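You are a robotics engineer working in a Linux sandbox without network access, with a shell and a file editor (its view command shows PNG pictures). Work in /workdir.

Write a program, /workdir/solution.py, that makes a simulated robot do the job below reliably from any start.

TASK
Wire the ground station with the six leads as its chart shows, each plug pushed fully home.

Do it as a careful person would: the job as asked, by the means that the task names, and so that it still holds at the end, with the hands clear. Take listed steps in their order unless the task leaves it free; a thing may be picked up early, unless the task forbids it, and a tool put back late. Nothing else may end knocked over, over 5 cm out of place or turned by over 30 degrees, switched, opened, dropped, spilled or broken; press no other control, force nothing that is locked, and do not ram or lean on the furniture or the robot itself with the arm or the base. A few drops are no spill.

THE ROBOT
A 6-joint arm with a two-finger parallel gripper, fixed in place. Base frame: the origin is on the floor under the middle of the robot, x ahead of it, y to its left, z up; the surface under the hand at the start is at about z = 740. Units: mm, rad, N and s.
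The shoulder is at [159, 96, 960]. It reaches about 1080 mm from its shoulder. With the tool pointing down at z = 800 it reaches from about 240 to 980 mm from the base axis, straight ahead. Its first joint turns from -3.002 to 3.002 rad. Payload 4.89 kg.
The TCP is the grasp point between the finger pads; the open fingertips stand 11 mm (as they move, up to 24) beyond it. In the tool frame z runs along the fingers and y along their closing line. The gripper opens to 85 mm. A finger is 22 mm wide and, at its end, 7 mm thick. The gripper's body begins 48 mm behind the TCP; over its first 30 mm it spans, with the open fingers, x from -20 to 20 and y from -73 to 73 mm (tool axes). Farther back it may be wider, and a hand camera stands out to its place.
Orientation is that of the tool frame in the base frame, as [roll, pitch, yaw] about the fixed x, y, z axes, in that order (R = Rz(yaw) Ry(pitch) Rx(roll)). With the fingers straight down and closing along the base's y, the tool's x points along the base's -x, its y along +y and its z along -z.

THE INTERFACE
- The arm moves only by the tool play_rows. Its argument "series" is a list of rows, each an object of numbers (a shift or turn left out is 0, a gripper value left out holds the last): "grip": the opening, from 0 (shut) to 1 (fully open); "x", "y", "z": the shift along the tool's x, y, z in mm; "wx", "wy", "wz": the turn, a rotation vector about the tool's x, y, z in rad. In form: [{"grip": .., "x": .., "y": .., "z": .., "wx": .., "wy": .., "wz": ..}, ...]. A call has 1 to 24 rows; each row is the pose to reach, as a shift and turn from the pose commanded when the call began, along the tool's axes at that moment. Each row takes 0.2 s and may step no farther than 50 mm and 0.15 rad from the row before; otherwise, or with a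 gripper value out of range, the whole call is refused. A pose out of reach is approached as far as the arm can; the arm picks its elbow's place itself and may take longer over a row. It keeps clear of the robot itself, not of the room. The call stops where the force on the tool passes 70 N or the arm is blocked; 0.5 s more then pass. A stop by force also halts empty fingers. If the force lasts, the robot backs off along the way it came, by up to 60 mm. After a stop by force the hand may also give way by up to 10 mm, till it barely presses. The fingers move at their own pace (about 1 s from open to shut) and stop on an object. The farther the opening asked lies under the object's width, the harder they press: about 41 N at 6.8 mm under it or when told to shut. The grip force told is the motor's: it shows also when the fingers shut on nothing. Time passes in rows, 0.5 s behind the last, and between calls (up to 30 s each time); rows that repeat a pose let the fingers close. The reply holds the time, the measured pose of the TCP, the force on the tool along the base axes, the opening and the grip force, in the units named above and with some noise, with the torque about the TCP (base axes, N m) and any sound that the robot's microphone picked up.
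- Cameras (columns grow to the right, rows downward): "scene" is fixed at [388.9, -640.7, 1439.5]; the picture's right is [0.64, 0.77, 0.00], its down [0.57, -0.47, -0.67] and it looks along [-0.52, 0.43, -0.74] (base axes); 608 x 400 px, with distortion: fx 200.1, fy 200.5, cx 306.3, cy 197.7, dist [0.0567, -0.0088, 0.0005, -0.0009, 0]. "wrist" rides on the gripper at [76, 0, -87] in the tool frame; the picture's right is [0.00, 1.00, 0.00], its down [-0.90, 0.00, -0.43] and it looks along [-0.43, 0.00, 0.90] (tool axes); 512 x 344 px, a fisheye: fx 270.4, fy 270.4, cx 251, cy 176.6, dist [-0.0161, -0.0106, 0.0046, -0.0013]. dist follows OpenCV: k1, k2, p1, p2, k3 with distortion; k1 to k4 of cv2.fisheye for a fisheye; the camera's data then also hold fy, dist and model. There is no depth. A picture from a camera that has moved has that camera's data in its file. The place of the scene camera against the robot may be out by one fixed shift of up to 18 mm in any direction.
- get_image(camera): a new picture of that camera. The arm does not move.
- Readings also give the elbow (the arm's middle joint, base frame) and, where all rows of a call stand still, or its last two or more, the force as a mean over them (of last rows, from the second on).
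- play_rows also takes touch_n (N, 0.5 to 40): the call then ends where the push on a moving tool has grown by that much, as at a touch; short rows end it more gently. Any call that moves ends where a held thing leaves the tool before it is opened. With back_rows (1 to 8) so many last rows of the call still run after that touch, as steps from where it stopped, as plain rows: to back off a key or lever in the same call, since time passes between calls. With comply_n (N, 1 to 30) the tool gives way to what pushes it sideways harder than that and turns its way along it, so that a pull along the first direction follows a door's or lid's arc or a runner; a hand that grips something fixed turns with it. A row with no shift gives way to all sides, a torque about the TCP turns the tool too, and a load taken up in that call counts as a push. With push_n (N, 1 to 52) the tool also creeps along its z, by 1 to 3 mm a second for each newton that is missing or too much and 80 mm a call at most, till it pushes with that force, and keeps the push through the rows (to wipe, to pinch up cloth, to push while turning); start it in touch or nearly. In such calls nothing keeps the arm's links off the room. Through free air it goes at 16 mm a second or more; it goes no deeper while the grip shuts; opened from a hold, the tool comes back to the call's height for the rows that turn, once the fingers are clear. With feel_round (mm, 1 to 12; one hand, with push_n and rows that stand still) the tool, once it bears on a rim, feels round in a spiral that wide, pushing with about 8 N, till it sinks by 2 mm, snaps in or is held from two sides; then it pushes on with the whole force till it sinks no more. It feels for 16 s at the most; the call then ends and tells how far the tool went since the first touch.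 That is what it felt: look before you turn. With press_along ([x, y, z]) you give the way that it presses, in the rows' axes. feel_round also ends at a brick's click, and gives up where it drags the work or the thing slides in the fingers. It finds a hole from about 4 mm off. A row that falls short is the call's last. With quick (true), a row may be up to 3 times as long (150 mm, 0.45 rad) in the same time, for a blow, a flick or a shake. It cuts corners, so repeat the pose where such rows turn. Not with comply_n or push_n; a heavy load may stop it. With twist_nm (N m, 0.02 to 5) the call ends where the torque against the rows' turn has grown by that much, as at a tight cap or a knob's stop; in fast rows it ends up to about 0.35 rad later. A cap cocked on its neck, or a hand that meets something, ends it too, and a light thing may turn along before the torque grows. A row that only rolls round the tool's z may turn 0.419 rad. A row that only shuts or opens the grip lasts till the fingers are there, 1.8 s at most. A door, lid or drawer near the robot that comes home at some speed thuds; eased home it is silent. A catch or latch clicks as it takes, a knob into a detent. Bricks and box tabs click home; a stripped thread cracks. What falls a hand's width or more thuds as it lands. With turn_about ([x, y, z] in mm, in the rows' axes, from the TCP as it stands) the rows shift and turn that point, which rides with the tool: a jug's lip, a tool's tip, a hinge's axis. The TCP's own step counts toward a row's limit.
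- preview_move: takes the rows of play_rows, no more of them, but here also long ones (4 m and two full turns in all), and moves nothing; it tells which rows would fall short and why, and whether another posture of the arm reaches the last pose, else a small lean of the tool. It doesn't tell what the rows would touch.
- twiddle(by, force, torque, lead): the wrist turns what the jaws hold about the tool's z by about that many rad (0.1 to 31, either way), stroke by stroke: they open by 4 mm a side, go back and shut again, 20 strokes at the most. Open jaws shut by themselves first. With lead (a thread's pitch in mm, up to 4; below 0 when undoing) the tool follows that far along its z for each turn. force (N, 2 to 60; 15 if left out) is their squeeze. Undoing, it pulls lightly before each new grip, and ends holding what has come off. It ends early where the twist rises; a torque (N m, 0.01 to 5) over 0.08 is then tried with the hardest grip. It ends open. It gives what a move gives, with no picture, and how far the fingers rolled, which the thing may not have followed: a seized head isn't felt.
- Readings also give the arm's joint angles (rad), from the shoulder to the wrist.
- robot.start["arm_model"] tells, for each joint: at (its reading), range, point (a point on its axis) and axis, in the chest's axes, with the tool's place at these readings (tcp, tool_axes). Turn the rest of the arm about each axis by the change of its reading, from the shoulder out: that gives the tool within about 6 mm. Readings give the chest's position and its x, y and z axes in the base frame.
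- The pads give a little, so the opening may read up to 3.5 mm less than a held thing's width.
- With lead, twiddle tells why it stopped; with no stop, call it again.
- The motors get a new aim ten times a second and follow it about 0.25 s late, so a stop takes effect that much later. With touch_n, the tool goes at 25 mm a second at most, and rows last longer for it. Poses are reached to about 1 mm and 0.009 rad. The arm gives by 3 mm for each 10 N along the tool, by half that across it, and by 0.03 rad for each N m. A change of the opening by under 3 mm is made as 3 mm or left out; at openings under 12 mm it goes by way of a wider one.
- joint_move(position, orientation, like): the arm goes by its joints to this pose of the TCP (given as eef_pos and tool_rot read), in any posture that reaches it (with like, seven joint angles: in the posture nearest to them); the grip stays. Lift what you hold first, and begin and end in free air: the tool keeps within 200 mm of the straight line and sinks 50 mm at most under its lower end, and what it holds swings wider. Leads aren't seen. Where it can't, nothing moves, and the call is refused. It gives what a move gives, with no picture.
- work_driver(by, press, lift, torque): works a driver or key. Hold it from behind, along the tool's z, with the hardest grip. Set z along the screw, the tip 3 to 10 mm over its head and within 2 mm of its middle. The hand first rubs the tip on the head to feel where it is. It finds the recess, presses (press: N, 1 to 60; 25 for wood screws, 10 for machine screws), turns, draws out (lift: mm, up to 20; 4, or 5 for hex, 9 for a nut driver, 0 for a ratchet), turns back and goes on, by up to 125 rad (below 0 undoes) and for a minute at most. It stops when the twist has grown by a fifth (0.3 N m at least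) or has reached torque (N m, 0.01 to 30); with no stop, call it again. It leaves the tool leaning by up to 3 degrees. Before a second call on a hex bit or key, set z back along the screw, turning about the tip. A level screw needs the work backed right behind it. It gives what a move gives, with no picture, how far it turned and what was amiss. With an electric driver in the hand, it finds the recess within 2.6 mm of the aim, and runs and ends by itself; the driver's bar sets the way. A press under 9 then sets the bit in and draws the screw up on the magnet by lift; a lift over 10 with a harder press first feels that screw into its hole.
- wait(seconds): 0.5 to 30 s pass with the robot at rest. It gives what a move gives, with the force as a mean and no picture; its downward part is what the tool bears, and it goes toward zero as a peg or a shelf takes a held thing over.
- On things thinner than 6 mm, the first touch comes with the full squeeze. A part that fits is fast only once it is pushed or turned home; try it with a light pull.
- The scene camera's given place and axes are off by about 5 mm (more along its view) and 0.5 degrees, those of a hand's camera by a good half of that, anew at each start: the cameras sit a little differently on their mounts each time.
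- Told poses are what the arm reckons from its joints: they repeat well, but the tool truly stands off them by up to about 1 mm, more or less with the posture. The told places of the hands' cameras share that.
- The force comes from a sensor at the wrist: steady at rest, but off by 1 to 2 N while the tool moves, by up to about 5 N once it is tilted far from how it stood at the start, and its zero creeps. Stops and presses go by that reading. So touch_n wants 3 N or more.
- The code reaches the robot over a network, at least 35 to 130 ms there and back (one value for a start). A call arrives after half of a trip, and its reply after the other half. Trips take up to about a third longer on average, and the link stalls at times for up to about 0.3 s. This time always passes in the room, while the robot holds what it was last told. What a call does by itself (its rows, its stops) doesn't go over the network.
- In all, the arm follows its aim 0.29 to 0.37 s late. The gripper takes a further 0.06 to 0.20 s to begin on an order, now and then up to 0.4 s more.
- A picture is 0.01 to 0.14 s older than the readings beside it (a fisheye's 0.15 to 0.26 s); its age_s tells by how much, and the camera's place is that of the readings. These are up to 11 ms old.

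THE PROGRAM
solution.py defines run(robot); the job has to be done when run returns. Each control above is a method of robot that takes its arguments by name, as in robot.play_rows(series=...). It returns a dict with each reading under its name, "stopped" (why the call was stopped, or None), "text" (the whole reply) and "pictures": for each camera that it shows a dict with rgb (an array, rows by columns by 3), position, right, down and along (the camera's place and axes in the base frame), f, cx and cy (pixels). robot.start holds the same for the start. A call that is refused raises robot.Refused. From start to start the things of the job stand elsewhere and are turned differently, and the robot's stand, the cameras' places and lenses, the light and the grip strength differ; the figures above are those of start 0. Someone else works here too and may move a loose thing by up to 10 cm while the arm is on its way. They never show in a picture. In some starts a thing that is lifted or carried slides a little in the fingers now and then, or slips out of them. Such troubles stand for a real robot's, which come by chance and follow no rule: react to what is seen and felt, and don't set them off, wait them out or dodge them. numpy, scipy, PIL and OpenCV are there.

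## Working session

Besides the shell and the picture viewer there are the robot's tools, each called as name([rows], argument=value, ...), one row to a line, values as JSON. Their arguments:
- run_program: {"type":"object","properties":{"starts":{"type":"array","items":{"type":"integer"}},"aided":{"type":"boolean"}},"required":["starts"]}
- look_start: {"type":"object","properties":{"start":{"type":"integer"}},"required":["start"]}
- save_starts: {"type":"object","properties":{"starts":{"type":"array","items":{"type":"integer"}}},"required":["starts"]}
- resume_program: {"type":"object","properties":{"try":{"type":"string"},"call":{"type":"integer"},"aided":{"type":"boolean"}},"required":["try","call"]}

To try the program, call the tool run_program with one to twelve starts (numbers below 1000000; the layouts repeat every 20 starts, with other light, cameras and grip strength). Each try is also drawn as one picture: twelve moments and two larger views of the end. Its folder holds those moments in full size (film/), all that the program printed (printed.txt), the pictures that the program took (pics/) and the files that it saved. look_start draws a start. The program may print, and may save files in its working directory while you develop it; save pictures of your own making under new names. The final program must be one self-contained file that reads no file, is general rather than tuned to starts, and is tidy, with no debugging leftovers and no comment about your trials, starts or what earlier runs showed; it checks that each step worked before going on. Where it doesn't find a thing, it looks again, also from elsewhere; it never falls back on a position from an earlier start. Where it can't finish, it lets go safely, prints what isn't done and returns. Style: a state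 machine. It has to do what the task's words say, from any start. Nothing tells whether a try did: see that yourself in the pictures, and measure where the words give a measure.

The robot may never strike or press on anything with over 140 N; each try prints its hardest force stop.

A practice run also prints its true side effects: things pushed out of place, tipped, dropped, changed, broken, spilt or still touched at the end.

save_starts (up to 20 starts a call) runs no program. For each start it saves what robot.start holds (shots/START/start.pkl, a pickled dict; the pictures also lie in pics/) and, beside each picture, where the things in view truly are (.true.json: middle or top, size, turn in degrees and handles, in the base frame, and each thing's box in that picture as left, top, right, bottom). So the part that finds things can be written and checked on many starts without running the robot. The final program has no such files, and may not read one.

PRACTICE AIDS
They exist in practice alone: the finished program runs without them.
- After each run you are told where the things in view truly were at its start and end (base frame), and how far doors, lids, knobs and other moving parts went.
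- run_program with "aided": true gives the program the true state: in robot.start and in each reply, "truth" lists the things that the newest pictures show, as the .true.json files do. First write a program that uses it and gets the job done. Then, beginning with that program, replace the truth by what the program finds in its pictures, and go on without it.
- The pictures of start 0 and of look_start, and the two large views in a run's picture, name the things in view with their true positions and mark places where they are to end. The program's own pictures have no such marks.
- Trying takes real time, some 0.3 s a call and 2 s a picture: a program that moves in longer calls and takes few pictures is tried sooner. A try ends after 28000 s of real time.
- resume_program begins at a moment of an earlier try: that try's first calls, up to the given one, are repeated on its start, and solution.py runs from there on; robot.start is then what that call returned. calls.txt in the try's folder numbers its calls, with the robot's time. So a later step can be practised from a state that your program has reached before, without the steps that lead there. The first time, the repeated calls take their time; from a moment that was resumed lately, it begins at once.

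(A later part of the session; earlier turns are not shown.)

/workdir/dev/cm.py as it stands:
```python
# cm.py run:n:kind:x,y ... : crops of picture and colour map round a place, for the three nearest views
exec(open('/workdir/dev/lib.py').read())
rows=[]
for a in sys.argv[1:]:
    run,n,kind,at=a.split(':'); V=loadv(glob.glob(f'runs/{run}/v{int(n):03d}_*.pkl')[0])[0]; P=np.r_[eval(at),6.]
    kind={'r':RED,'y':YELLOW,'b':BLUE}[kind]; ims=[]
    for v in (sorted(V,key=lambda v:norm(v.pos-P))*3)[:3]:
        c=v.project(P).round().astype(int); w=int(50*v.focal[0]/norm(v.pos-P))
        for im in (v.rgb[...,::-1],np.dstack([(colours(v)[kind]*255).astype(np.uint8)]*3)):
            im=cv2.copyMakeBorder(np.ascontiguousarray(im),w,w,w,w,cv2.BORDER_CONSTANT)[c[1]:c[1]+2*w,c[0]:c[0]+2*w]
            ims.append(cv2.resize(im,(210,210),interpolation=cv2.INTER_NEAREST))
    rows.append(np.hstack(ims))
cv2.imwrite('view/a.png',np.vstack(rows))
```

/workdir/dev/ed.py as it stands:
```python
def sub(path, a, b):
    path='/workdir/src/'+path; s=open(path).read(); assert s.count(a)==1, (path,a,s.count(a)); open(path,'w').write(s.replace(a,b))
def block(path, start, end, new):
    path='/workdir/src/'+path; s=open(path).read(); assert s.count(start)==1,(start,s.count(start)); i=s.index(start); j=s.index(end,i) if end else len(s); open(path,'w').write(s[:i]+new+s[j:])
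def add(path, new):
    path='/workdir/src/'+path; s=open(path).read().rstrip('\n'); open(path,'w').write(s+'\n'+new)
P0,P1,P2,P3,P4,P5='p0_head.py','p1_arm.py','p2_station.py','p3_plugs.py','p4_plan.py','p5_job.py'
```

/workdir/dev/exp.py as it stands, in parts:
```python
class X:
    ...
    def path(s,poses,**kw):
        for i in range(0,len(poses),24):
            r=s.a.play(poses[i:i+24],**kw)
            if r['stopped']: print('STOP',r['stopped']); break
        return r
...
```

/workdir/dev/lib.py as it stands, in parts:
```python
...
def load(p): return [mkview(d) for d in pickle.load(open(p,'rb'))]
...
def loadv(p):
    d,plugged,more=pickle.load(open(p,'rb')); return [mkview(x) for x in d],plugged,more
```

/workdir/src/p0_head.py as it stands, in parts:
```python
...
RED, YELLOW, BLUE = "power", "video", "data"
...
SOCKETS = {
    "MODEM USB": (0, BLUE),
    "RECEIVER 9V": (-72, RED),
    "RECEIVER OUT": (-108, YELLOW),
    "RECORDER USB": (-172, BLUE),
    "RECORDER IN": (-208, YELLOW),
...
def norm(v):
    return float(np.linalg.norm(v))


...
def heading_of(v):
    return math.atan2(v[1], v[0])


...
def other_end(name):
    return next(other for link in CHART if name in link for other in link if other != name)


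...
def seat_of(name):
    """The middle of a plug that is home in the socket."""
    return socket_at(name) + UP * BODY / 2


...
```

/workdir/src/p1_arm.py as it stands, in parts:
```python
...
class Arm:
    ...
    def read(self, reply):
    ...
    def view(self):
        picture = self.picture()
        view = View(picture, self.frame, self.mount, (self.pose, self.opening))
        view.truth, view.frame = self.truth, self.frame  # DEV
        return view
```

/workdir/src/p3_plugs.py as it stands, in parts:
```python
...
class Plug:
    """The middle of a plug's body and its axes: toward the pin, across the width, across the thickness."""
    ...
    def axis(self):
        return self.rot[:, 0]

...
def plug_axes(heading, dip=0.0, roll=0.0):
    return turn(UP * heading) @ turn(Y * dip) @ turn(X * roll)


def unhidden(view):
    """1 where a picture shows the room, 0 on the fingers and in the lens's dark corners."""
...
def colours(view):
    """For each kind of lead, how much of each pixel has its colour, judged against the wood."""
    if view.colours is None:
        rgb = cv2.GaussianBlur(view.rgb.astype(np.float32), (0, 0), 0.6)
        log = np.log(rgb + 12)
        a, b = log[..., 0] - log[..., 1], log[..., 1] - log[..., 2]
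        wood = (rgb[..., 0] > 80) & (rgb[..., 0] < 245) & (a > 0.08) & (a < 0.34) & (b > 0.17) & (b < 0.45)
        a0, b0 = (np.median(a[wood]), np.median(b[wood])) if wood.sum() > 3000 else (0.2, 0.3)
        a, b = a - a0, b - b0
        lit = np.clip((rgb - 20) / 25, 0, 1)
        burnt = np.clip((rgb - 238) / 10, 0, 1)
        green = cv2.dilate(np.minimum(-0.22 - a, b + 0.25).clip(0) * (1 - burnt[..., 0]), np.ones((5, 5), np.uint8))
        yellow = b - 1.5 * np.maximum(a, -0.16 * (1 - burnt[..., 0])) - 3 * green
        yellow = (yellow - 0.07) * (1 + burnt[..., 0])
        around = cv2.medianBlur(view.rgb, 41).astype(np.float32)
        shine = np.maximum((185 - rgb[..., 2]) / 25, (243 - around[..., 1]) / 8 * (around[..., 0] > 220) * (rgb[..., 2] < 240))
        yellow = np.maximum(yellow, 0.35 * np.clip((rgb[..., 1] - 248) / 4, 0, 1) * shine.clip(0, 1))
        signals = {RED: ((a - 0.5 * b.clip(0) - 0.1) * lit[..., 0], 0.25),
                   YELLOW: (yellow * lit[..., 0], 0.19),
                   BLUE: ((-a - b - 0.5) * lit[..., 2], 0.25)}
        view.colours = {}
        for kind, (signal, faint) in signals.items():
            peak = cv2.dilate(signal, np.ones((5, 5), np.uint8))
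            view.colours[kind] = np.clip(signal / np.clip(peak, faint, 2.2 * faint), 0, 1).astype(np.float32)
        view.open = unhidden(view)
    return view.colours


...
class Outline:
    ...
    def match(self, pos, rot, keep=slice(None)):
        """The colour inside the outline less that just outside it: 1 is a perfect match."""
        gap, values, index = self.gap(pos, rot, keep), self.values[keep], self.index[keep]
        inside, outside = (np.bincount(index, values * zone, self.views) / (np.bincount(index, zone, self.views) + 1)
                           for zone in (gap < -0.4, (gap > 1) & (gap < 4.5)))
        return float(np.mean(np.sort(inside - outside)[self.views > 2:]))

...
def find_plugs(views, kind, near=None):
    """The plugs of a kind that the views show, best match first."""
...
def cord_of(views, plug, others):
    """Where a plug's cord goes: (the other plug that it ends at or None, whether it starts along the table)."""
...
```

View /workdir/view/a.png

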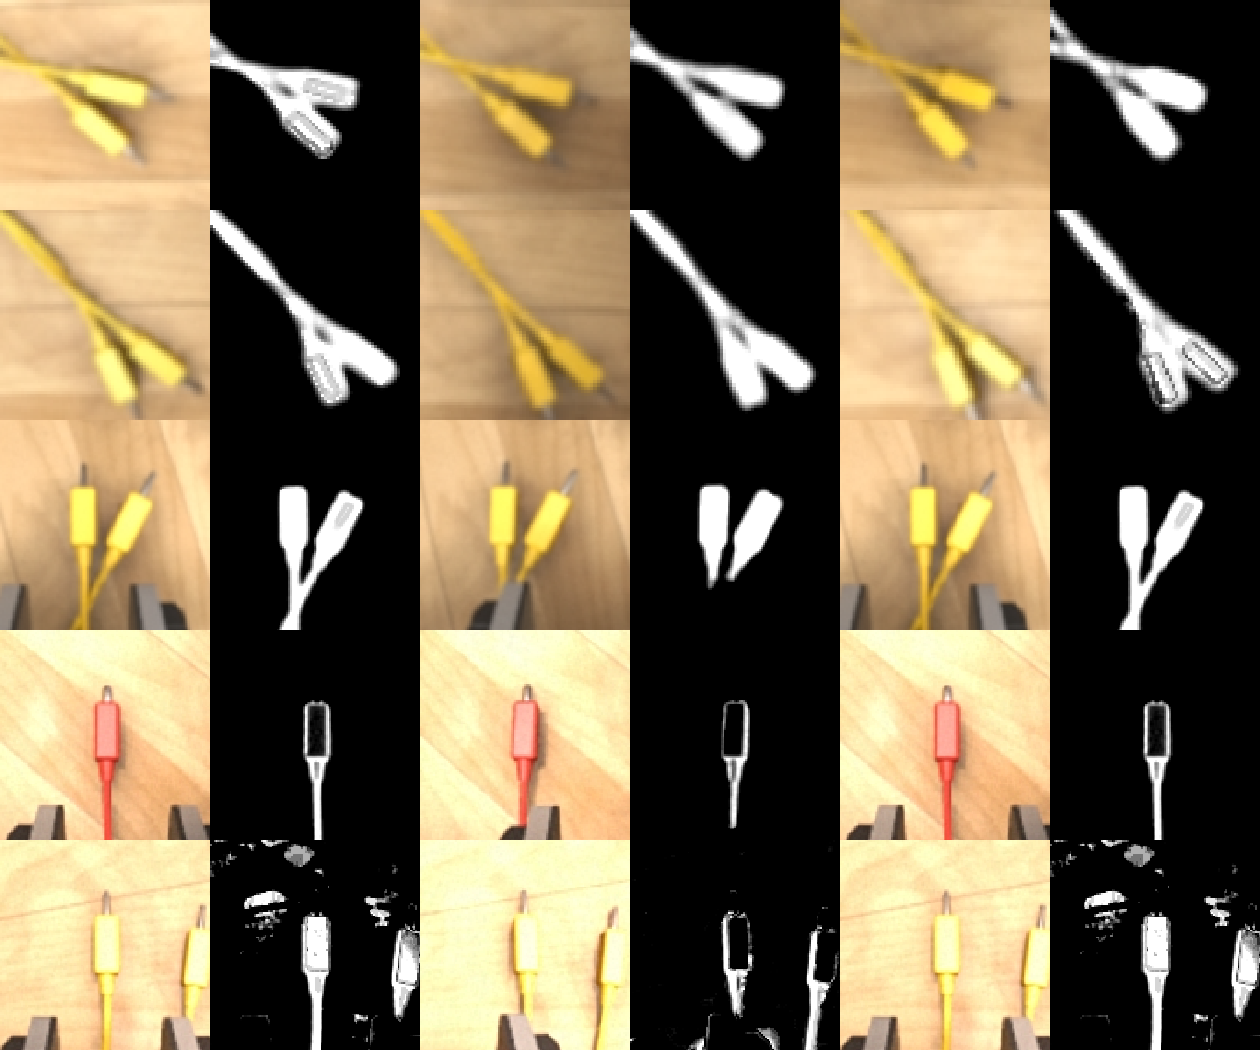

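```bash
cd /workdir && nproc && free -g | head -2 && ls shots/5 && python3 -c "
import json;d=json.load(open('shots/5/pics/000_scene.true.json')) if __import__('os').path.exists('shots/5/pics/000_scene.true.json') else None;print(str(d)[:900])"; ls shots/5/pics; grep -l true.json dev/*.py; du -sh runs
```

```text
2
               total        used        free      shared  buff/cache   available
Mem:               3           0           3           0           0           3
pics
start.pkl
{'time_s': 0.0, 'things': [{'name': 'power lead', 'centre': [692.0, -103.0, 738.0], 'corners': [[662.0, -31.0, 732.0], [686.0, -197.0, 746.0], [729.0, -190.0, 746.0], [695.0, -26.0, 726.0]], 'top_z': 746.0, 'box': [419, 154, 460, 197]}, {'name': 'power plug', 'centre': [733.0, -212.0, 746.0], 'size': [12.0, 12.0, 46.0], 'yaw': 10.0, 'tilt': 90, 'foot_top_z': [740.0, 752.0], 'box': [457, 196, 468, 212]}, {'name': 'power plug', 'centre': [689.0, -219.0, 746.0], 'size': [12.0, 12.0, 46.0], 'yaw': 10.0, 'tilt': 90, 'foot_top_z': [740.0, 752.0], 'box': [440, 197, 450, 212]}, {'name': 'power lead', 'centre': [461.0, -381.0, 743.0], 'corners': [[397.0, -335.0, 742.0], [506.0, -464.0, 746.0], [539.0, -434.0, 746.0], [422.0, -313.0, 742.0]], 'top_z': 746.0, 'box': [324, 226, 390, 295]}, {'name': 'power plug', 'centre': [554.0, -451.0, 746.0], 'size': [12.0, 12.0, 46.0], 'yaw': 42.0, 'tilt': 90, '
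000_scene.json
000_scene.png
000_scene.true.json
000_wrist.json
000_wrist.png
000_wrist.true.json
6.4G	runs
```

```bash
cd /workdir && df -h . | tail -1 && cat > dev/bench.py <<'E'
# bench.py [variant.py] : finder on first surveys (against the truth) and on hard cases
import os; os.environ['OMP_NUM_THREADS']='1'; os.environ['OPENBLAS_NUM_THREADS']='1'
exec(open('/workdir/dev/lib.py').read())
cv2.setNumThreads(1)
for f in sys.argv[1:]: exec(open(f).read())
import multiprocessing as mp
def true_plugs(s,frame):
    out={}
    for c in ('scene','wrist'):
        for t in json.load(open(f'shots/{s%20}/pics/000_{c}.true.json'))['things']:
            if 'plug' in t['name']:
                p=(np.array(t['centre'])-frame[0])@frame[1]; out[tuple(t['centre'])]=(t['name'].split()[0],p)
    return list(out.values())
def first(d):
    s=int(d.split('start')[1]); V=loadv(glob.glob(d+'/v001_*')[0])[0]; T=true_plugs(s,V[0].frame); res=[]
    for k in (RED,YELLOW,BLUE):
        P=find_plugs(V,k); n={RED:6,YELLOW:4,BLUE:2}[k]; real=[p for p in P if p.pos[0]<-50 and p.pos[2]<14 and abs(heading_of(p.axis))<1][:n]
        errs=[]
        for p in real:
            ds=[(p.pos-c)@p.rot for kk,c in T if kk==k and norm(p.pos-c)<12]
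            if ds: errs.append(ds[0])
        res.append((k,n-len(real),[p.match for p in real],errs,[p for p in P if not any(p is r for r in real)],sum(abs(p.axis[2])>1e-6 for p in real)))
    return d,res
HARD=[('029_start54',25,YELLOW),('029_start54',41,YELLOW),('029_start54',43,YELLOW),('029_start54',55,YELLOW),('028_start66',21,RED),('028_start66',27,RED),('029_start58',37,RED),('029_start58',67,YELLOW)]
def hard(a):
    V,pl,_=loadv(glob.glob(f'runs/{a[0]}/v{a[1]:03d}_*')[0]); return a,[p for p in find_plugs(V,a[2]) if all(norm(p.pos-seat_of(n))>16 for n in pl)]
if __name__=='__main__':
    D=sorted(glob.glob('runs/02[89]_*'))+sorted(glob.glob('runs/025_*'))[:int(os.environ.get('N',6))]
    with mp.Pool(2) as pool:
        for a,P in pool.map(hard,HARD): print(a,P)
        R=pool.map(first,D,1) if not os.environ.get('H') else []
    for i,k in enumerate((RED,YELLOW,BLUE) if R else ()):
        M=np.array(sum((r[i][2] for _,r in R),[])); E=np.array(sum((r[i][3] for _,r in R),[])); G=sum((r[i][4] for _,r in R),[])
        print(k,'missed',[(d[-2:],r[i][1]) for d,r in R if r[i][1]],'match pct 0,5,50',np.round(np.percentile(M,[0,5,50]),2).tolist(),'err mean',E.mean(0).round(2).tolist(),'sd',E.std(0).round(2).tolist(),'notflat',sum(r[i][5] for _,r in R),'/',len(M),'ghosts',G[:6])
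E
time python3 dev/bench.py
```

```text
/dev/vda        252G  7.8G   74G  10% /
('029_start54', 25, 'video') [v(-101.8 -538.7 6.0 h-29 t-0 r0 m0.78), v(-122.7 -577.4 6.0 h-29 t-0 r0 m0.76), v(-129.4 -245.7 6.0 h77 t-0 r0 m0.58)]
('029_start54', 41, 'video') [v(-129.2 -244.8 6.0 h75 t-0 r0 m0.64), v(-111.6 -253.3 6.2 h46 t-9 r37 m0.56)]
('029_start54', 43, 'video') [v(-130.4 -245.2 8.7 h75 t2 r-65 m0.65)]
('029_start54', 55, 'video') [v(-203.3 -256.0 2.8 h-140 t4 r-8 m0.62)]
('028_start66', 21, 'power') [p(19.7 -508.4 91.5 h-120 t-14 r-42 m0.58)]
('028_start66', 27, 'power') [p(-127.5 -317.4 9.8 h-165 t14 r0 m0.82), p(-104.7 -357.0 7.5 h22 t-8 r2 m0.81), p(-121.7 -340.6 6.0 h51 t-0 r0 m0.75), p(20.2 -507.3 91.2 h-123 t-20 r31 m0.57)]
('029_start58', 37, 'power') [p(-112.1 -288.9 6.7 h-141 t5 r20 m0.73), p(23.3 -541.1 89.7 h-49 t28 r54 m0.61)]
('029_start58', 67, 'video') [v(-193.3 -483.0 6.0 h-11 t-0 r0 m0.84), v(-208.0 -523.6 6.0 h-21 t-0 r0 m0.80)]
power missed [] match pct 0,5,50 [0.63, 0.75, 0.85] err mean [-1.0, -0.34, -0.25] sd [0.96, 1.17, 0.48] notflat 1 / 144 ghosts []
video missed [] match pct 0,5,50 [0.73, 0.79, 0.86] err mean [-3.41, -0.63, -0.23] sd [1.18, 1.05, 0.44] notflat 0 / 96 ghosts [v(-366.9 -461.8 1.8 h157 t3 r31 m0.63), v(-340.5 -422.8 6.0 h-18 t-0 r0 m0.56)]
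data missed [] match pct 0,5,50 [0.68, 0.84, 0.89] err mean [0.7, -0.77, -0.41] sd [0.19, 0.7, 0.03] notflat 1 / 48 ghosts []
real	1m52.352s
user	3m41.071s
sys	0m0.311s
```

```bash
cd /workdir && cat > /tmp/v1.py <<'E'
def colours(view):
    if view.colours is None:
        rgb = cv2.GaussianBlur(view.rgb.astype(np.float32), (0, 0), 0.6)
        log = np.log(rgb + 12)
        a, b = log[..., 0] - log[..., 1], log[..., 1] - log[..., 2]
        wood = (rgb[..., 0] > 80) & (rgb[..., 0] < 245) & (a > 0.08) & (a < 0.34) & (b > 0.17) & (b < 0.45)
        a0, b0 = (np.median(a[wood]), np.median(b[wood])) if wood.sum() > 3000 else (0.2, 0.3)
        a, b = a - a0, b - b0
        lit = np.clip((rgb - 20) / 25, 0, 1)
        burnt = np.clip((rgb - 238) / 10, 0, 1)
        green = cv2.dilate(np.minimum(-0.22 - a, b + 0.25).clip(0) * (1 - burnt[..., 0]), np.ones((5, 5), np.uint8))
        yellow = b - 1.5 * np.maximum(a, -0.16 * (1 - burnt[..., 0])) - 3 * green
        yellow = (yellow - 0.07) * (1 + burnt[..., 0])
        around = cv2.medianBlur(view.rgb, 41).astype(np.float32)
        shine = np.maximum((185 - rgb[..., 2]) / 25, (243 - around[..., 1]) / 8 * (around[..., 0] > 220) * (rgb[..., 2] < 240))
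        yellow = np.maximum(yellow, 0.35 * np.clip((rgb[..., 1] - 248) / 4, 0, 1) * shine.clip(0, 1))
        signals = {RED: ((a - 0.5 * b.clip(0) - burnt[..., 0] * b.clip(None, 0) - 0.1) * lit[..., 0], 0.25),
                   YELLOW: (yellow * lit[..., 0], 0.19),
                   BLUE: ((-a - b - 0.5) * lit[..., 2], 0.25)}
        view.colours = {}
        for kind, (signal, faint) in signals.items():
            peak = cv2.dilate(signal, np.ones((5, 5), np.uint8))
            inner = cv2.erode(signal / faint, np.ones((5, 5), np.uint8))
            view.colours[kind] = np.maximum(signal / np.clip(peak, faint, CAP * faint), inner).clip(0, 1).astype(np.float32)
        view.open = unhidden(view)
    return view.colours
CAP=float(os.environ.get('CAP',9))
E
python3 dev/bench.py /tmp/v1.py; sed -i 's/^rows=\[\]/rows=[]\nif os.environ.get("V"): exec(open(os.environ["V"]).read())/' dev/cm.py; V=/tmp/v1.py python3 dev/cm.py 029_start54:41:y:-120,-250 029_start54:55:y:-165,-220 029_start54:42:y:-120,-250 029_start58:38:r:-112,-289 028_start66:21:r:-115,-350
```

```text
('029_start54', 25, 'video') [v(-122.2 -577.7 6.0 h-28 t-0 r0 m0.73), v(-101.4 -538.9 6.0 h-29 t-0 r0 m0.73), v(-129.3 -246.4 6.5 h77 t5 r15 m0.56)]
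('029_start54', 41, 'video') [v(-129.2 -246.5 6.0 h75 t-0 r0 m0.57)]
('029_start54', 43, 'video') [v(-129.1 -246.6 6.0 h77 t-0 r0 m0.56)]
('029_start54', 55, 'video') []
('028_start66', 21, 'power') [p(-120.6 -352.6 8.2 h-86 t3 r-33 m0.58)]
('028_start66', 27, 'power') [p(-127.5 -317.4 10.1 h-165 t13 r-0 m0.81), p(-105.1 -357.1 7.5 h22 t-8 r-7 m0.77), p(-121.8 -340.8 6.0 h51 t-0 r0 m0.70)]
('029_start58', 37, 'power') [p(-112.3 -289.3 7.4 h-141 t3 r4 m0.74)]
('029_start58', 67, 'video') [v(-193.1 -483.1 6.0 h-11 t-0 r0 m0.76), v(-207.5 -524.1 6.0 h-21 t-0 r0 m0.71)]
power missed [] match pct 0,5,50 [0.7, 0.75, 0.81] err mean [-1.19, -0.36, -0.24] sd [0.97, 1.14, 0.44] notflat 0 / 144 ghosts []
video missed [] match pct 0,5,50 [0.66, 0.73, 0.78] err mean [-3.54, -0.7, -0.23] sd [1.18, 1.04, 0.44] notflat 0 / 96 ghosts []
data missed [('59', 1)] match pct 0,5,50 [0.76, 0.77, 0.81] err mean [0.55, -0.84, -0.41] sd [0.2, 0.68, 0.03] notflat 2 / 47 ghosts [d(-184.5 -119.5 2.0 h135 t78 r12 m0.68)]
```

View /workdir/view/a.png

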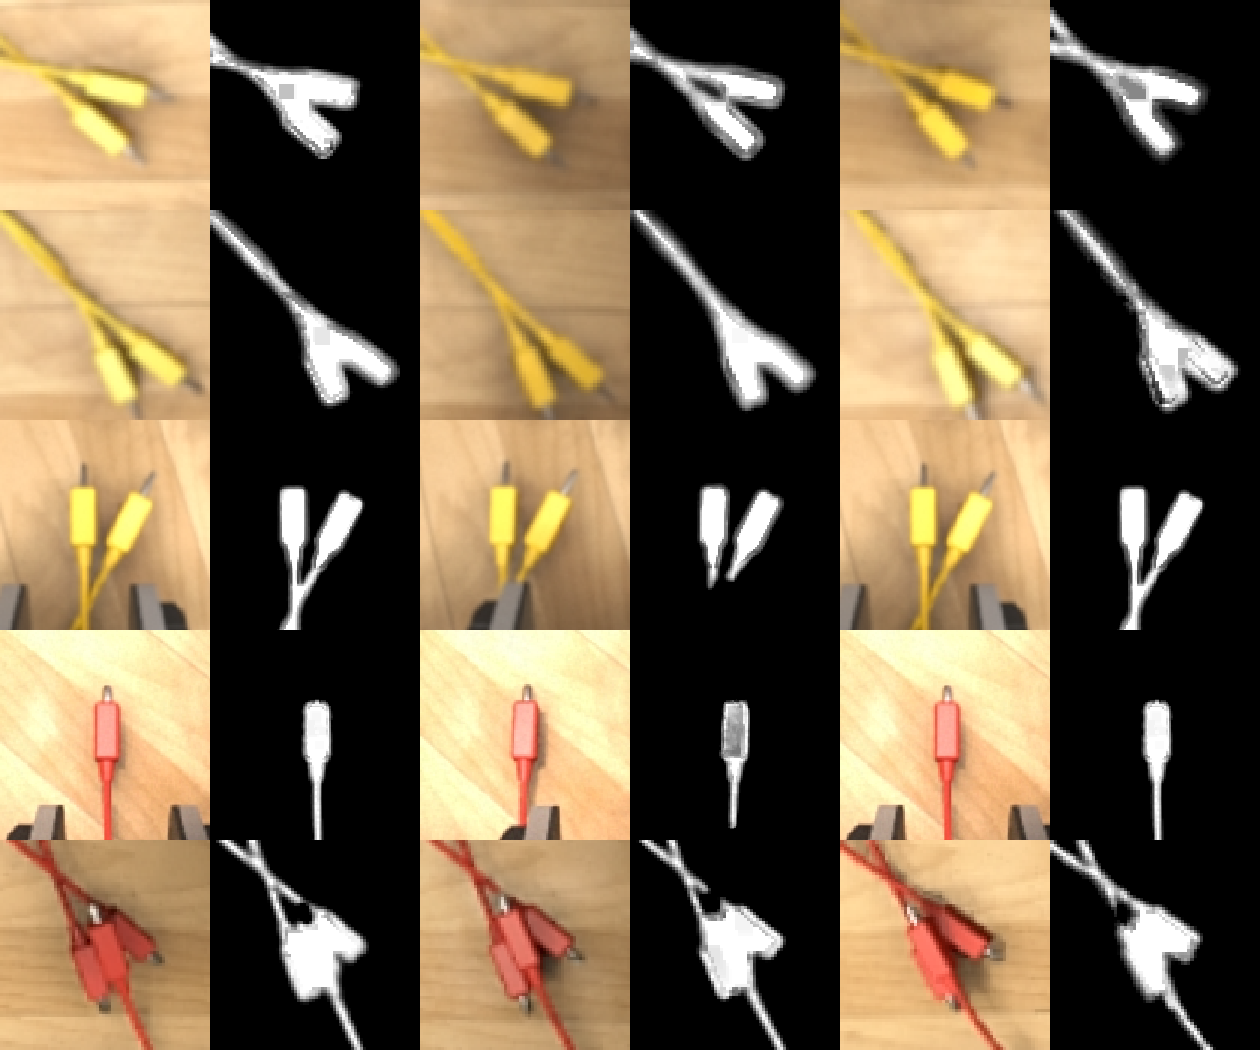

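```bash
cd /workdir && cat > dev/t29.py <<'E'
exec(open('/workdir/dev/lib.py').read())
for d in sorted(glob.glob('runs/02[589]_*')):
    V=loadv(glob.glob(d+'/v001_*')[0])[0]; S=[];N=[]
    for v in V[1:6]:
        g=v.rgb[...,1].astype(np.float32)
        f=[ndimage.gaussian_gradient_magnitude(g,s) for s in (0.7,2)]
        S.append(np.percentile(f[0],99.5)/np.percentile(f[1],99.5)); N.append(np.median(np.abs(cv2.Laplacian(g,-1))))
    print(d[-2:],'sharp %.2f±%.2f noise %.1f bright %.0f'%(np.mean(S),np.std(S),np.mean(N),np.median(V[3].rgb[...,1])),end=' | ')
E
python3 dev/t29.py
```

```text
40 sharp 1.91±0.02 noise 5.0 bright 137 | 41 sharp 2.00±0.03 noise 5.0 bright 101 | 42 sharp 2.12±0.07 noise 5.0 bright 132 | 43 sharp 2.06±0.02 noise 5.0 bright 130 | 44 sharp 1.63±0.02 noise 2.2 bright 110 | 45 sharp 2.21±0.02 noise 4.0 bright 133 | 46 sharp 1.94±0.06 noise 3.0 bright 126 | 47 sharp 2.00±0.04 noise 4.0 bright 132 | 48 sharp 1.85±0.02 noise 5.0 bright 155 | 49 sharp 1.66±0.02 noise 3.0 bright 123 | 50 sharp 2.01±0.04 noise 3.0 bright 126 | 51 sharp 1.99±0.04 noise 4.0 bright 107 | 52 sharp 2.13±0.05 noise 4.2 bright 120 | 65 sharp 2.45±0.03 noise 4.4 bright 102 | 66 sharp 2.26±0.08 noise 4.6 bright 138 | 69 sharp 2.47±0.07 noise 6.0 bright 101 | 70 sharp 1.96±0.04 noise 3.8 bright 133 | 71 sharp 2.03±0.02 noise 5.2 bright 156 | 53 sharp 1.99±0.05 noise 4.0 bright 153 | 54 sharp 1.64±0.04 noise 3.0 bright 153 | 55 sharp 1.89±0.03 noise 3.0 bright 119 | 56 sharp 2.24±0.02 noise 7.2 bright 121 | 57 sharp 1.81±0.05 noise 4.0 bright 130 | 58 sharp 2.09±0.02 noise 6.6 bright 171 | 59 sharp 1.96±0.04 noise 6.0 bright 141 | 60 sharp 2.25±0.04 noise 5.0 bright 113 | 61 sharp 1.92±0.05 noise 5.0 bright 133 | 62 sharp 2.31±0.09 noise 5.4 bright 141 | 63 sharp 1.92±0.06 noise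 3.0 bright 122 | 64 sharp 2.01±0.05 noise 5.0 bright 137 | 
```

```bash
cd /workdir && python3 - <<'E'
s=open('/tmp/v1.py').read()
s=s.replace("rgb = cv2.GaussianBlur(view.rgb.astype(np.float32), (0, 0), 0.6)","rgb = crisp(view.rgb)")
s=s.replace("            inner = cv2.erode(signal / faint, np.ones((5, 5), np.uint8))\n","").replace("np.maximum(signal / np.clip(peak, faint, CAP * faint), inner).clip(0, 1)","np.clip(signal / np.clip(peak, faint, CAP * faint), 0, 1)")
s+='''
CAP=float(os.environ.get('CAP',2.2)); K=float(os.environ.get('K',3.5))
def crisp(rgb):
    rgb = rgb.astype(np.float32)
    fine, coarse = (np.percentile(ndimage.gaussian_gradient_magnitude(rgb[..., 1], s), 99.5) for s in (0.7, 2))
    near, wide = (cv2.GaussianBlur(rgb, (0, 0), s) for s in (0.6, 1.5))
    return (near + (near - wide) * float(np.clip((2.15 - fine / coarse) * K, 0, 2))).clip(0, 255)
'''
open('/tmp/v2.py','w').write(s)
E
python3 dev/bench.py /tmp/v2.py; V=/tmp/v2.py python3 dev/cm.py 029_start54:41:y:-120,-250 029_start54:55:y:-165,-220 029_start54:42:y:-120,-250 029_start54:1:r:-110,-350 025_start44:1:y:-110,-220
```

```text
('029_start54', 25, 'video') [v(-122.1 -577.9 6.0 h-29 t-0 r0 m0.89), v(-101.1 -539.1 6.0 h-29 t-0 r0 m0.88), v(-111.1 -252.3 6.8 h48 t-11 r16 m0.69), v(-130.5 -246.5 8.1 h77 t-2 r21 m0.65)]
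('029_start54', 41, 'video') [v(-111.0 -253.0 6.6 h47 t-12 r-11 m0.71), v(-129.7 -245.2 6.0 h75 t-0 r0 m0.68)]
('029_start54', 43, 'video') [v(-130.3 -244.8 7.9 h74 t0 r22 m0.72), v(-111.2 -253.3 6.9 h47 t-13 r28 m0.71)]
('029_start54', 55, 'video') [v(-198.8 -251.9 6.0 h42 t-0 r0 m0.60), v(-144.9 -198.8 6.0 h49 t-0 r0 m0.59)]
('028_start66', 21, 'power') [p(19.0 -508.5 92.0 h-120 t-14 r48 m0.59)]
('028_start66', 27, 'power') [p(-127.6 -317.4 9.7 h-165 t14 r1 m0.84), p(-104.7 -356.9 6.0 h22 t-0 r0 m0.80), p(-121.8 -340.6 6.0 h51 t-0 r0 m0.75), p(20.1 -507.3 91.7 h-124 t-21 r32 m0.56)]
('029_start58', 37, 'power') [p(-112.4 -289.2 7.3 h-141 t4 r7 m0.80)]
('029_start58', 67, 'video') [v(-193.4 -483.0 6.0 h-11 t-0 r0 m0.85), v(-207.9 -523.6 6.0 h-21 t-0 r0 m0.82)]
power missed [] match pct 0,5,50 [0.74, 0.82, 0.88] err mean [-0.97, -0.33, -0.24] sd [0.98, 1.13, 0.44] notflat 0 / 144 ghosts []
video missed [] match pct 0,5,50 [0.78, 0.82, 0.89] err mean [-3.29, -0.63, -0.23] sd [1.17, 1.05, 0.44] notflat 0 / 96 ghosts [v(-359.3 -464.4 6.0 h158 t-0 r0 m0.59), v(-340.1 -422.9 6.0 h-18 t-0 r0 m0.56)]
data missed [] match pct 0,5,50 [0.72, 0.88, 0.91] err mean [0.7, -0.78, -0.41] sd [0.2, 0.71, 0.03] notflat 2 / 48 ghosts []
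```

View /workdir/view/a.png

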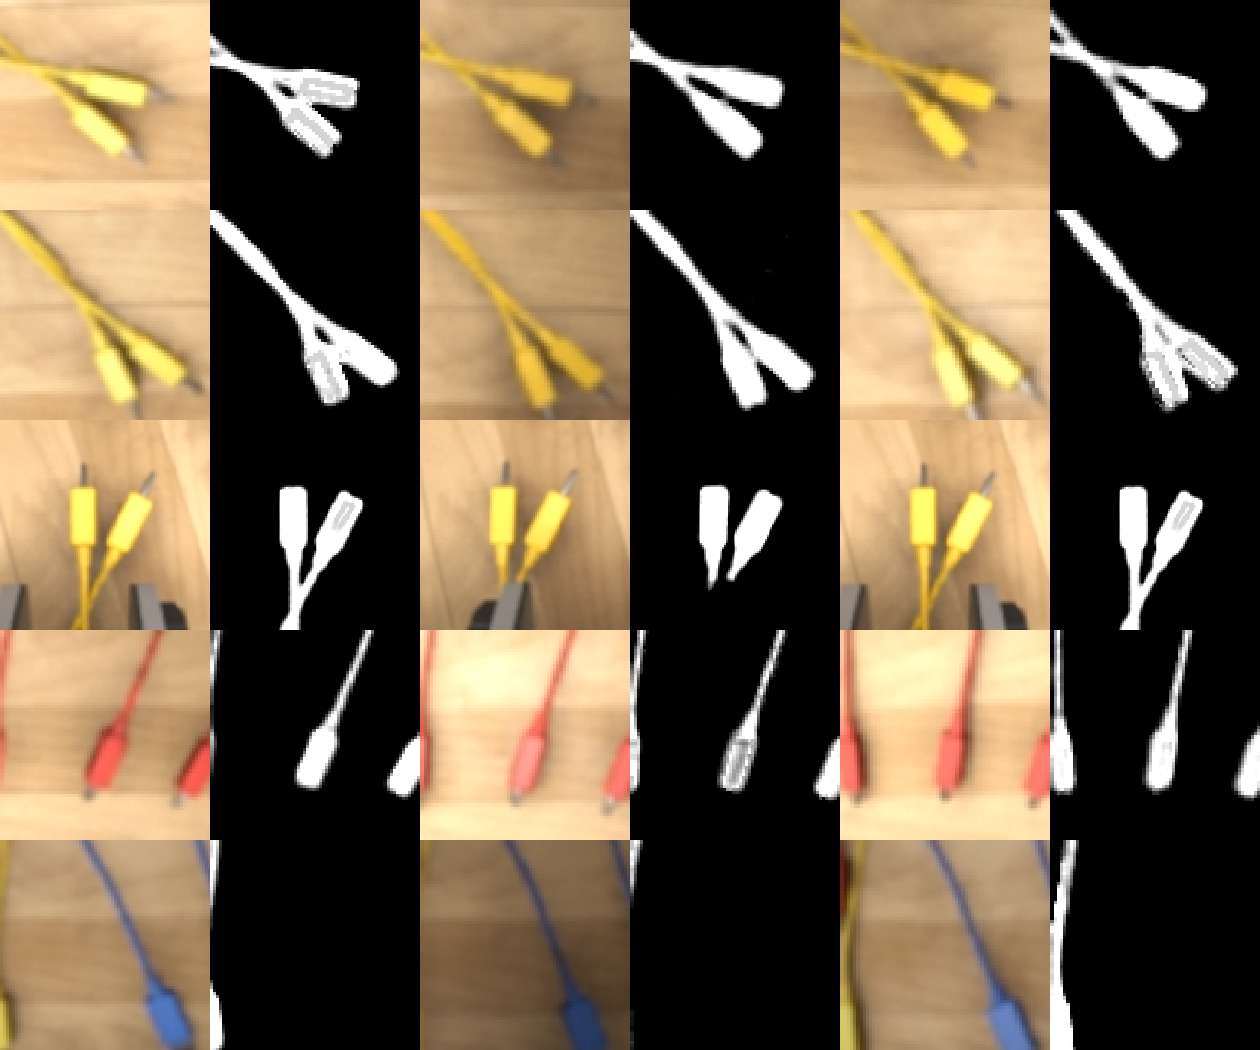

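```bash
cd /workdir && python3 - <<'E'
exec(open('dev/ed.py').read())
sub(P3,'''def colours(view):
''','''def crisp(rgb):
    """The picture with its grain smoothed and, if its edges are soft, sharpened."""
    rgb = rgb.astype(np.float32)
    fine, coarse = (np.percentile(ndimage.gaussian_gradient_magnitude(rgb[..., 1], s), 99.5) for s in (0.7, 2))
    near, wide = (cv2.GaussianBlur(rgb, (0, 0), s) for s in (0.6, 1.5))
    return (near + (near - wide) * float(np.clip(7.5 - 3.5 * fine / coarse, 0, 2))).clip(0, 255)


def colours(view):
''')
sub(P3,"rgb = cv2.GaussianBlur(view.rgb.astype(np.float32), (0, 0), 0.6)","rgb = crisp(view.rgb)")
sub(P3,"(a - 0.5 * b.clip(0) - 0.1) * lit","(a - 0.5 * b.clip(0) - burnt[..., 0] * b.clip(None, 0) - 0.1) * lit")
E
cat > dev/t30.py <<'E'
# does the tracer link a free end to its anchor?
import os; os.environ['OMP_NUM_THREADS']='1'; os.environ['OPENBLAS_NUM_THREADS']='1'
exec(open('/workdir/dev/lib.py').read())
import re, multiprocessing as mp
def one(d):
    out=[]; n=None
    for l in open(d+'/log.txt'):
        m=re.match(r'\d+ survey (\d+)',l)
        if m: n=int(m[1]); anch=False
        if ' ends ' in l: anch=True
        m=re.match(r'\d+ -> (\S+ \S+) (\w)\((\S+) (\S+) (\S+) h(\S+) t(\S+) ',l)
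        if m and anch:
            V=loadv(glob.glob(f'{d}/v{n:03d}_*')[0])[0]; k=SOCKETS[m[1]][1]
            p=Plug(k,np.array([float(m[i]) for i in (3,4,5)]),plug_axes(math.radians(float(m[6])),math.radians(float(m[7]))))
            S={s:Plug(k,seat_of(s),plug_axes(math.pi,math.pi/2)) for s in SOCKETS if SOCKETS[s][1]==k}
            a=cord_of(V,p,list(S.values()))[0]; b=cord_of(V,S[other_end(m[1])],[p])[0]
            out.append(('-' if a is None else 'Y' if a is S[other_end(m[1])] else 'WRONG')+('-' if b is None else 'Y'))
    return d[-2:],out
with mp.Pool(2) as pool:
    for r in pool.map(one,sorted(glob.glob('runs/02[89]_*'))[:12],1): print(r)
E
time python3 dev/t30.py
```

```text
('52', ['--', '--', '-Y', '-Y', 'Y-', '--', '--'])
('65', ['--', '-Y', '--', '--', 'YY', '--', '--'])
('66', ['--', '-Y', 'Y-', 'YY', '-Y', '--'])
('69', ['--', '--', '--', 'YY', 'Y-', '--', '-Y'])
('70', ['--', '--', '--', 'YY', '-Y', '--'])
('71', ['--', 'Y-', '--', '--', 'Y-', '--'])
('53', ['YY', '--', '--', '--', 'Y-', '--', '--'])
('54', ['--', '--', '--', '-Y', '--'])
('55', ['--', '--', 'Y-', '--', '-Y', '--'])
('56', ['--', '--', '--', '--', 'YY', '-Y', '--'])
('57', ['--', '--', '--', 'YY', '--', '--'])
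('58', ['--', 'YY', 'Y-', '--', '--', 'Y-', 'YY', '--', '--', '--', '--', '--', '-Y', '--', '--', '--', '--'])
real	0m44.939s
user	1m15.490s
sys	0m0.818s
```

```bash
cd /workdir && cat > dev/t31.py <<'E'
import re,glob,sys,numpy as np
S=[]
for d in sorted(sum((glob.glob(a) for a in sys.argv[1:]),[])):
    for l in open(d+'/log.txt'):
        m=re.match(r'\d+ (?:->|RETAKE) (\S+ \S+)',l)
        if m: name=m[1]
        m=re.match(r'(\d+)   push (.*) \[\s*(\S+)\s+(\S+?)\s*\] \[\s*(\S+)\s+(\S+?)\s*\]',l)
        if m:
            x,y=float(m[3]),float(m[4]); sn='S' in m[2]
            if sn: S.append((x,y))
            if 'rock' in m[2] or sn and (abs(x)>2.4 or abs(y)>2.2): print(d[-2:],m[1],name,m[2].count('rock'),'rocks','snap' if sn else 'NO',x,y,m[5],m[6])
S=np.array(S); print(len(S),S.mean(0),S.std(0))
E
python3 dev/t31.py 'runs/02[89]_*'; awk '$1>=135 && $1<=175' runs/029_start56/log.txt | cut -c1-160
```

```text
52 272 RECORDER USB 3 rocks NO 5.4 0.4 2.1 1.5
52 308 RECORDER USB 3 rocks NO 5.9 0.5 0.2 -1.6
52 1105 MONITOR IN 1 rocks snap 1.9 0.7 -1.3 0.4
65 968 MONITOR IN 1 rocks snap -0.3 0.4 -0.4 0.6
66 934 POWER 9V 1 rocks snap -4.4 1.7 -0.9 0.2
66 1098 MONITOR IN 1 rocks snap 0.5 1.2 -1.4 -1.
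69 282 MONITOR 12V 0 rocks snap 3.1 0.2 -2.6 1.3
69 850 RECEIVER 9V 3 rocks NO -5.9 0.0 -5.9 0.5
70 933 MONITOR IN 2 rocks snap -0.2 0.9 -0.1 -1.2
53 245 RECORDER USB 1 rocks snap -1.4 0.8 -1.8 -0.3
53 898 RECEIVER 9V 1 rocks snap -1.0 1.1 -4.2 -1.8
54 351 POWER 12V 0 rocks snap 3.1 -0.8 -2.5 1.6
56 692 RECEIVER OUT 2 rocks snap 1.6 1.3 -1.3 -0.6
57 589 RECORDER IN 1 rocks snap 2.8 -1.0 -1.7 0.3
57 662 RECEIVER OUT 1 rocks snap 0.2 -0.9 -1.9 0.5
57 1014 RECORDER OUT 1 rocks snap -0.2 -0.7 -2.8 -0.
58 666 RECORDER IN 1 rocks snap -2.0 -0.9 -0.6 0.7
58 1845 RECORDER OUT 1 rocks snap 1.0 -1.0 -0.6 1.1
59 428 POWER 5V 1 rocks snap 2.8 -0.1 -2.4 1.3
59 882 MONITOR IN 1 rocks snap 2.9 -0.2 0.2 0.5
60 618 RECORDER IN 1 rocks snap -0.1 1.2 -1.1 0.6
60 958 MONITOR IN 2 rocks snap -0.6 1.4 -1.3 -0.9
61 722 POWER 9V 0 rocks snap 2.8 0.6 -0.8 1.
61 950 RECORDER OUT 1 rocks snap 0.4 1.0 -0.4 -0.8
64 662 RECEIVER OUT 1 rocks snap -1.4 -1.1 -0.5 0.4
217 [0.4156682  0.35852535] [1.04508225 0.75540061]
141   near 6 7 d(-107.0 -85.2 11.5 h177 t23 r12 m0.94) [ 0.3  0.4 -0.3]
146   down False [ 0.1 -0.  -1. ] [ 0.4  0.2 -0.4]
149   shut 15.9 [ 0.1 -0.1 -0.5] [ 0.4  0.2 -0.1]
150    held 7 15.9 slide None
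150 SLID
150 PUT DOWN
160 [call 121]
```

```bash
cd /workdir && S=2.4 W=66 python3 dev/hv.py runs/029_start56 6 7 runs/028_start65 14 15; grep -h -B3 'MISS' runs/028_start65/log.txt | cut -c1-150; cat runs/02[89]_*/log.txt | grep -E ' held [0-9]' | awk '{print $6}' | sort -n | uniq -c | awk '{printf "%s:%s ",$2,$1}'
```

```text
316   down False [0.8 0.5 0.9] [-0.2  0.2 -0.2]
319   shut 16.1 [0.8 0.6 0.9] [-0.2  0.2 -0.2]
323   shut 16.5 [0.9 0.5 0.8] [0.2 0.1 2.2]
325 MISS 15
-8.0:1 -2.25:1 -2.0:7 -1.75:10 -1.5:22 -1.25:17 -1.0:23 -0.75:20 -0.5:24 -0.25:23 0.0:25 None:1 0.25:32 0.5:34 0.75:49 1.0:46 1.25:36 1.5:35 1.75:18 2.0:4 2.25:3 2.5:3 2.75:2 3.0:1 4.25:1 
```

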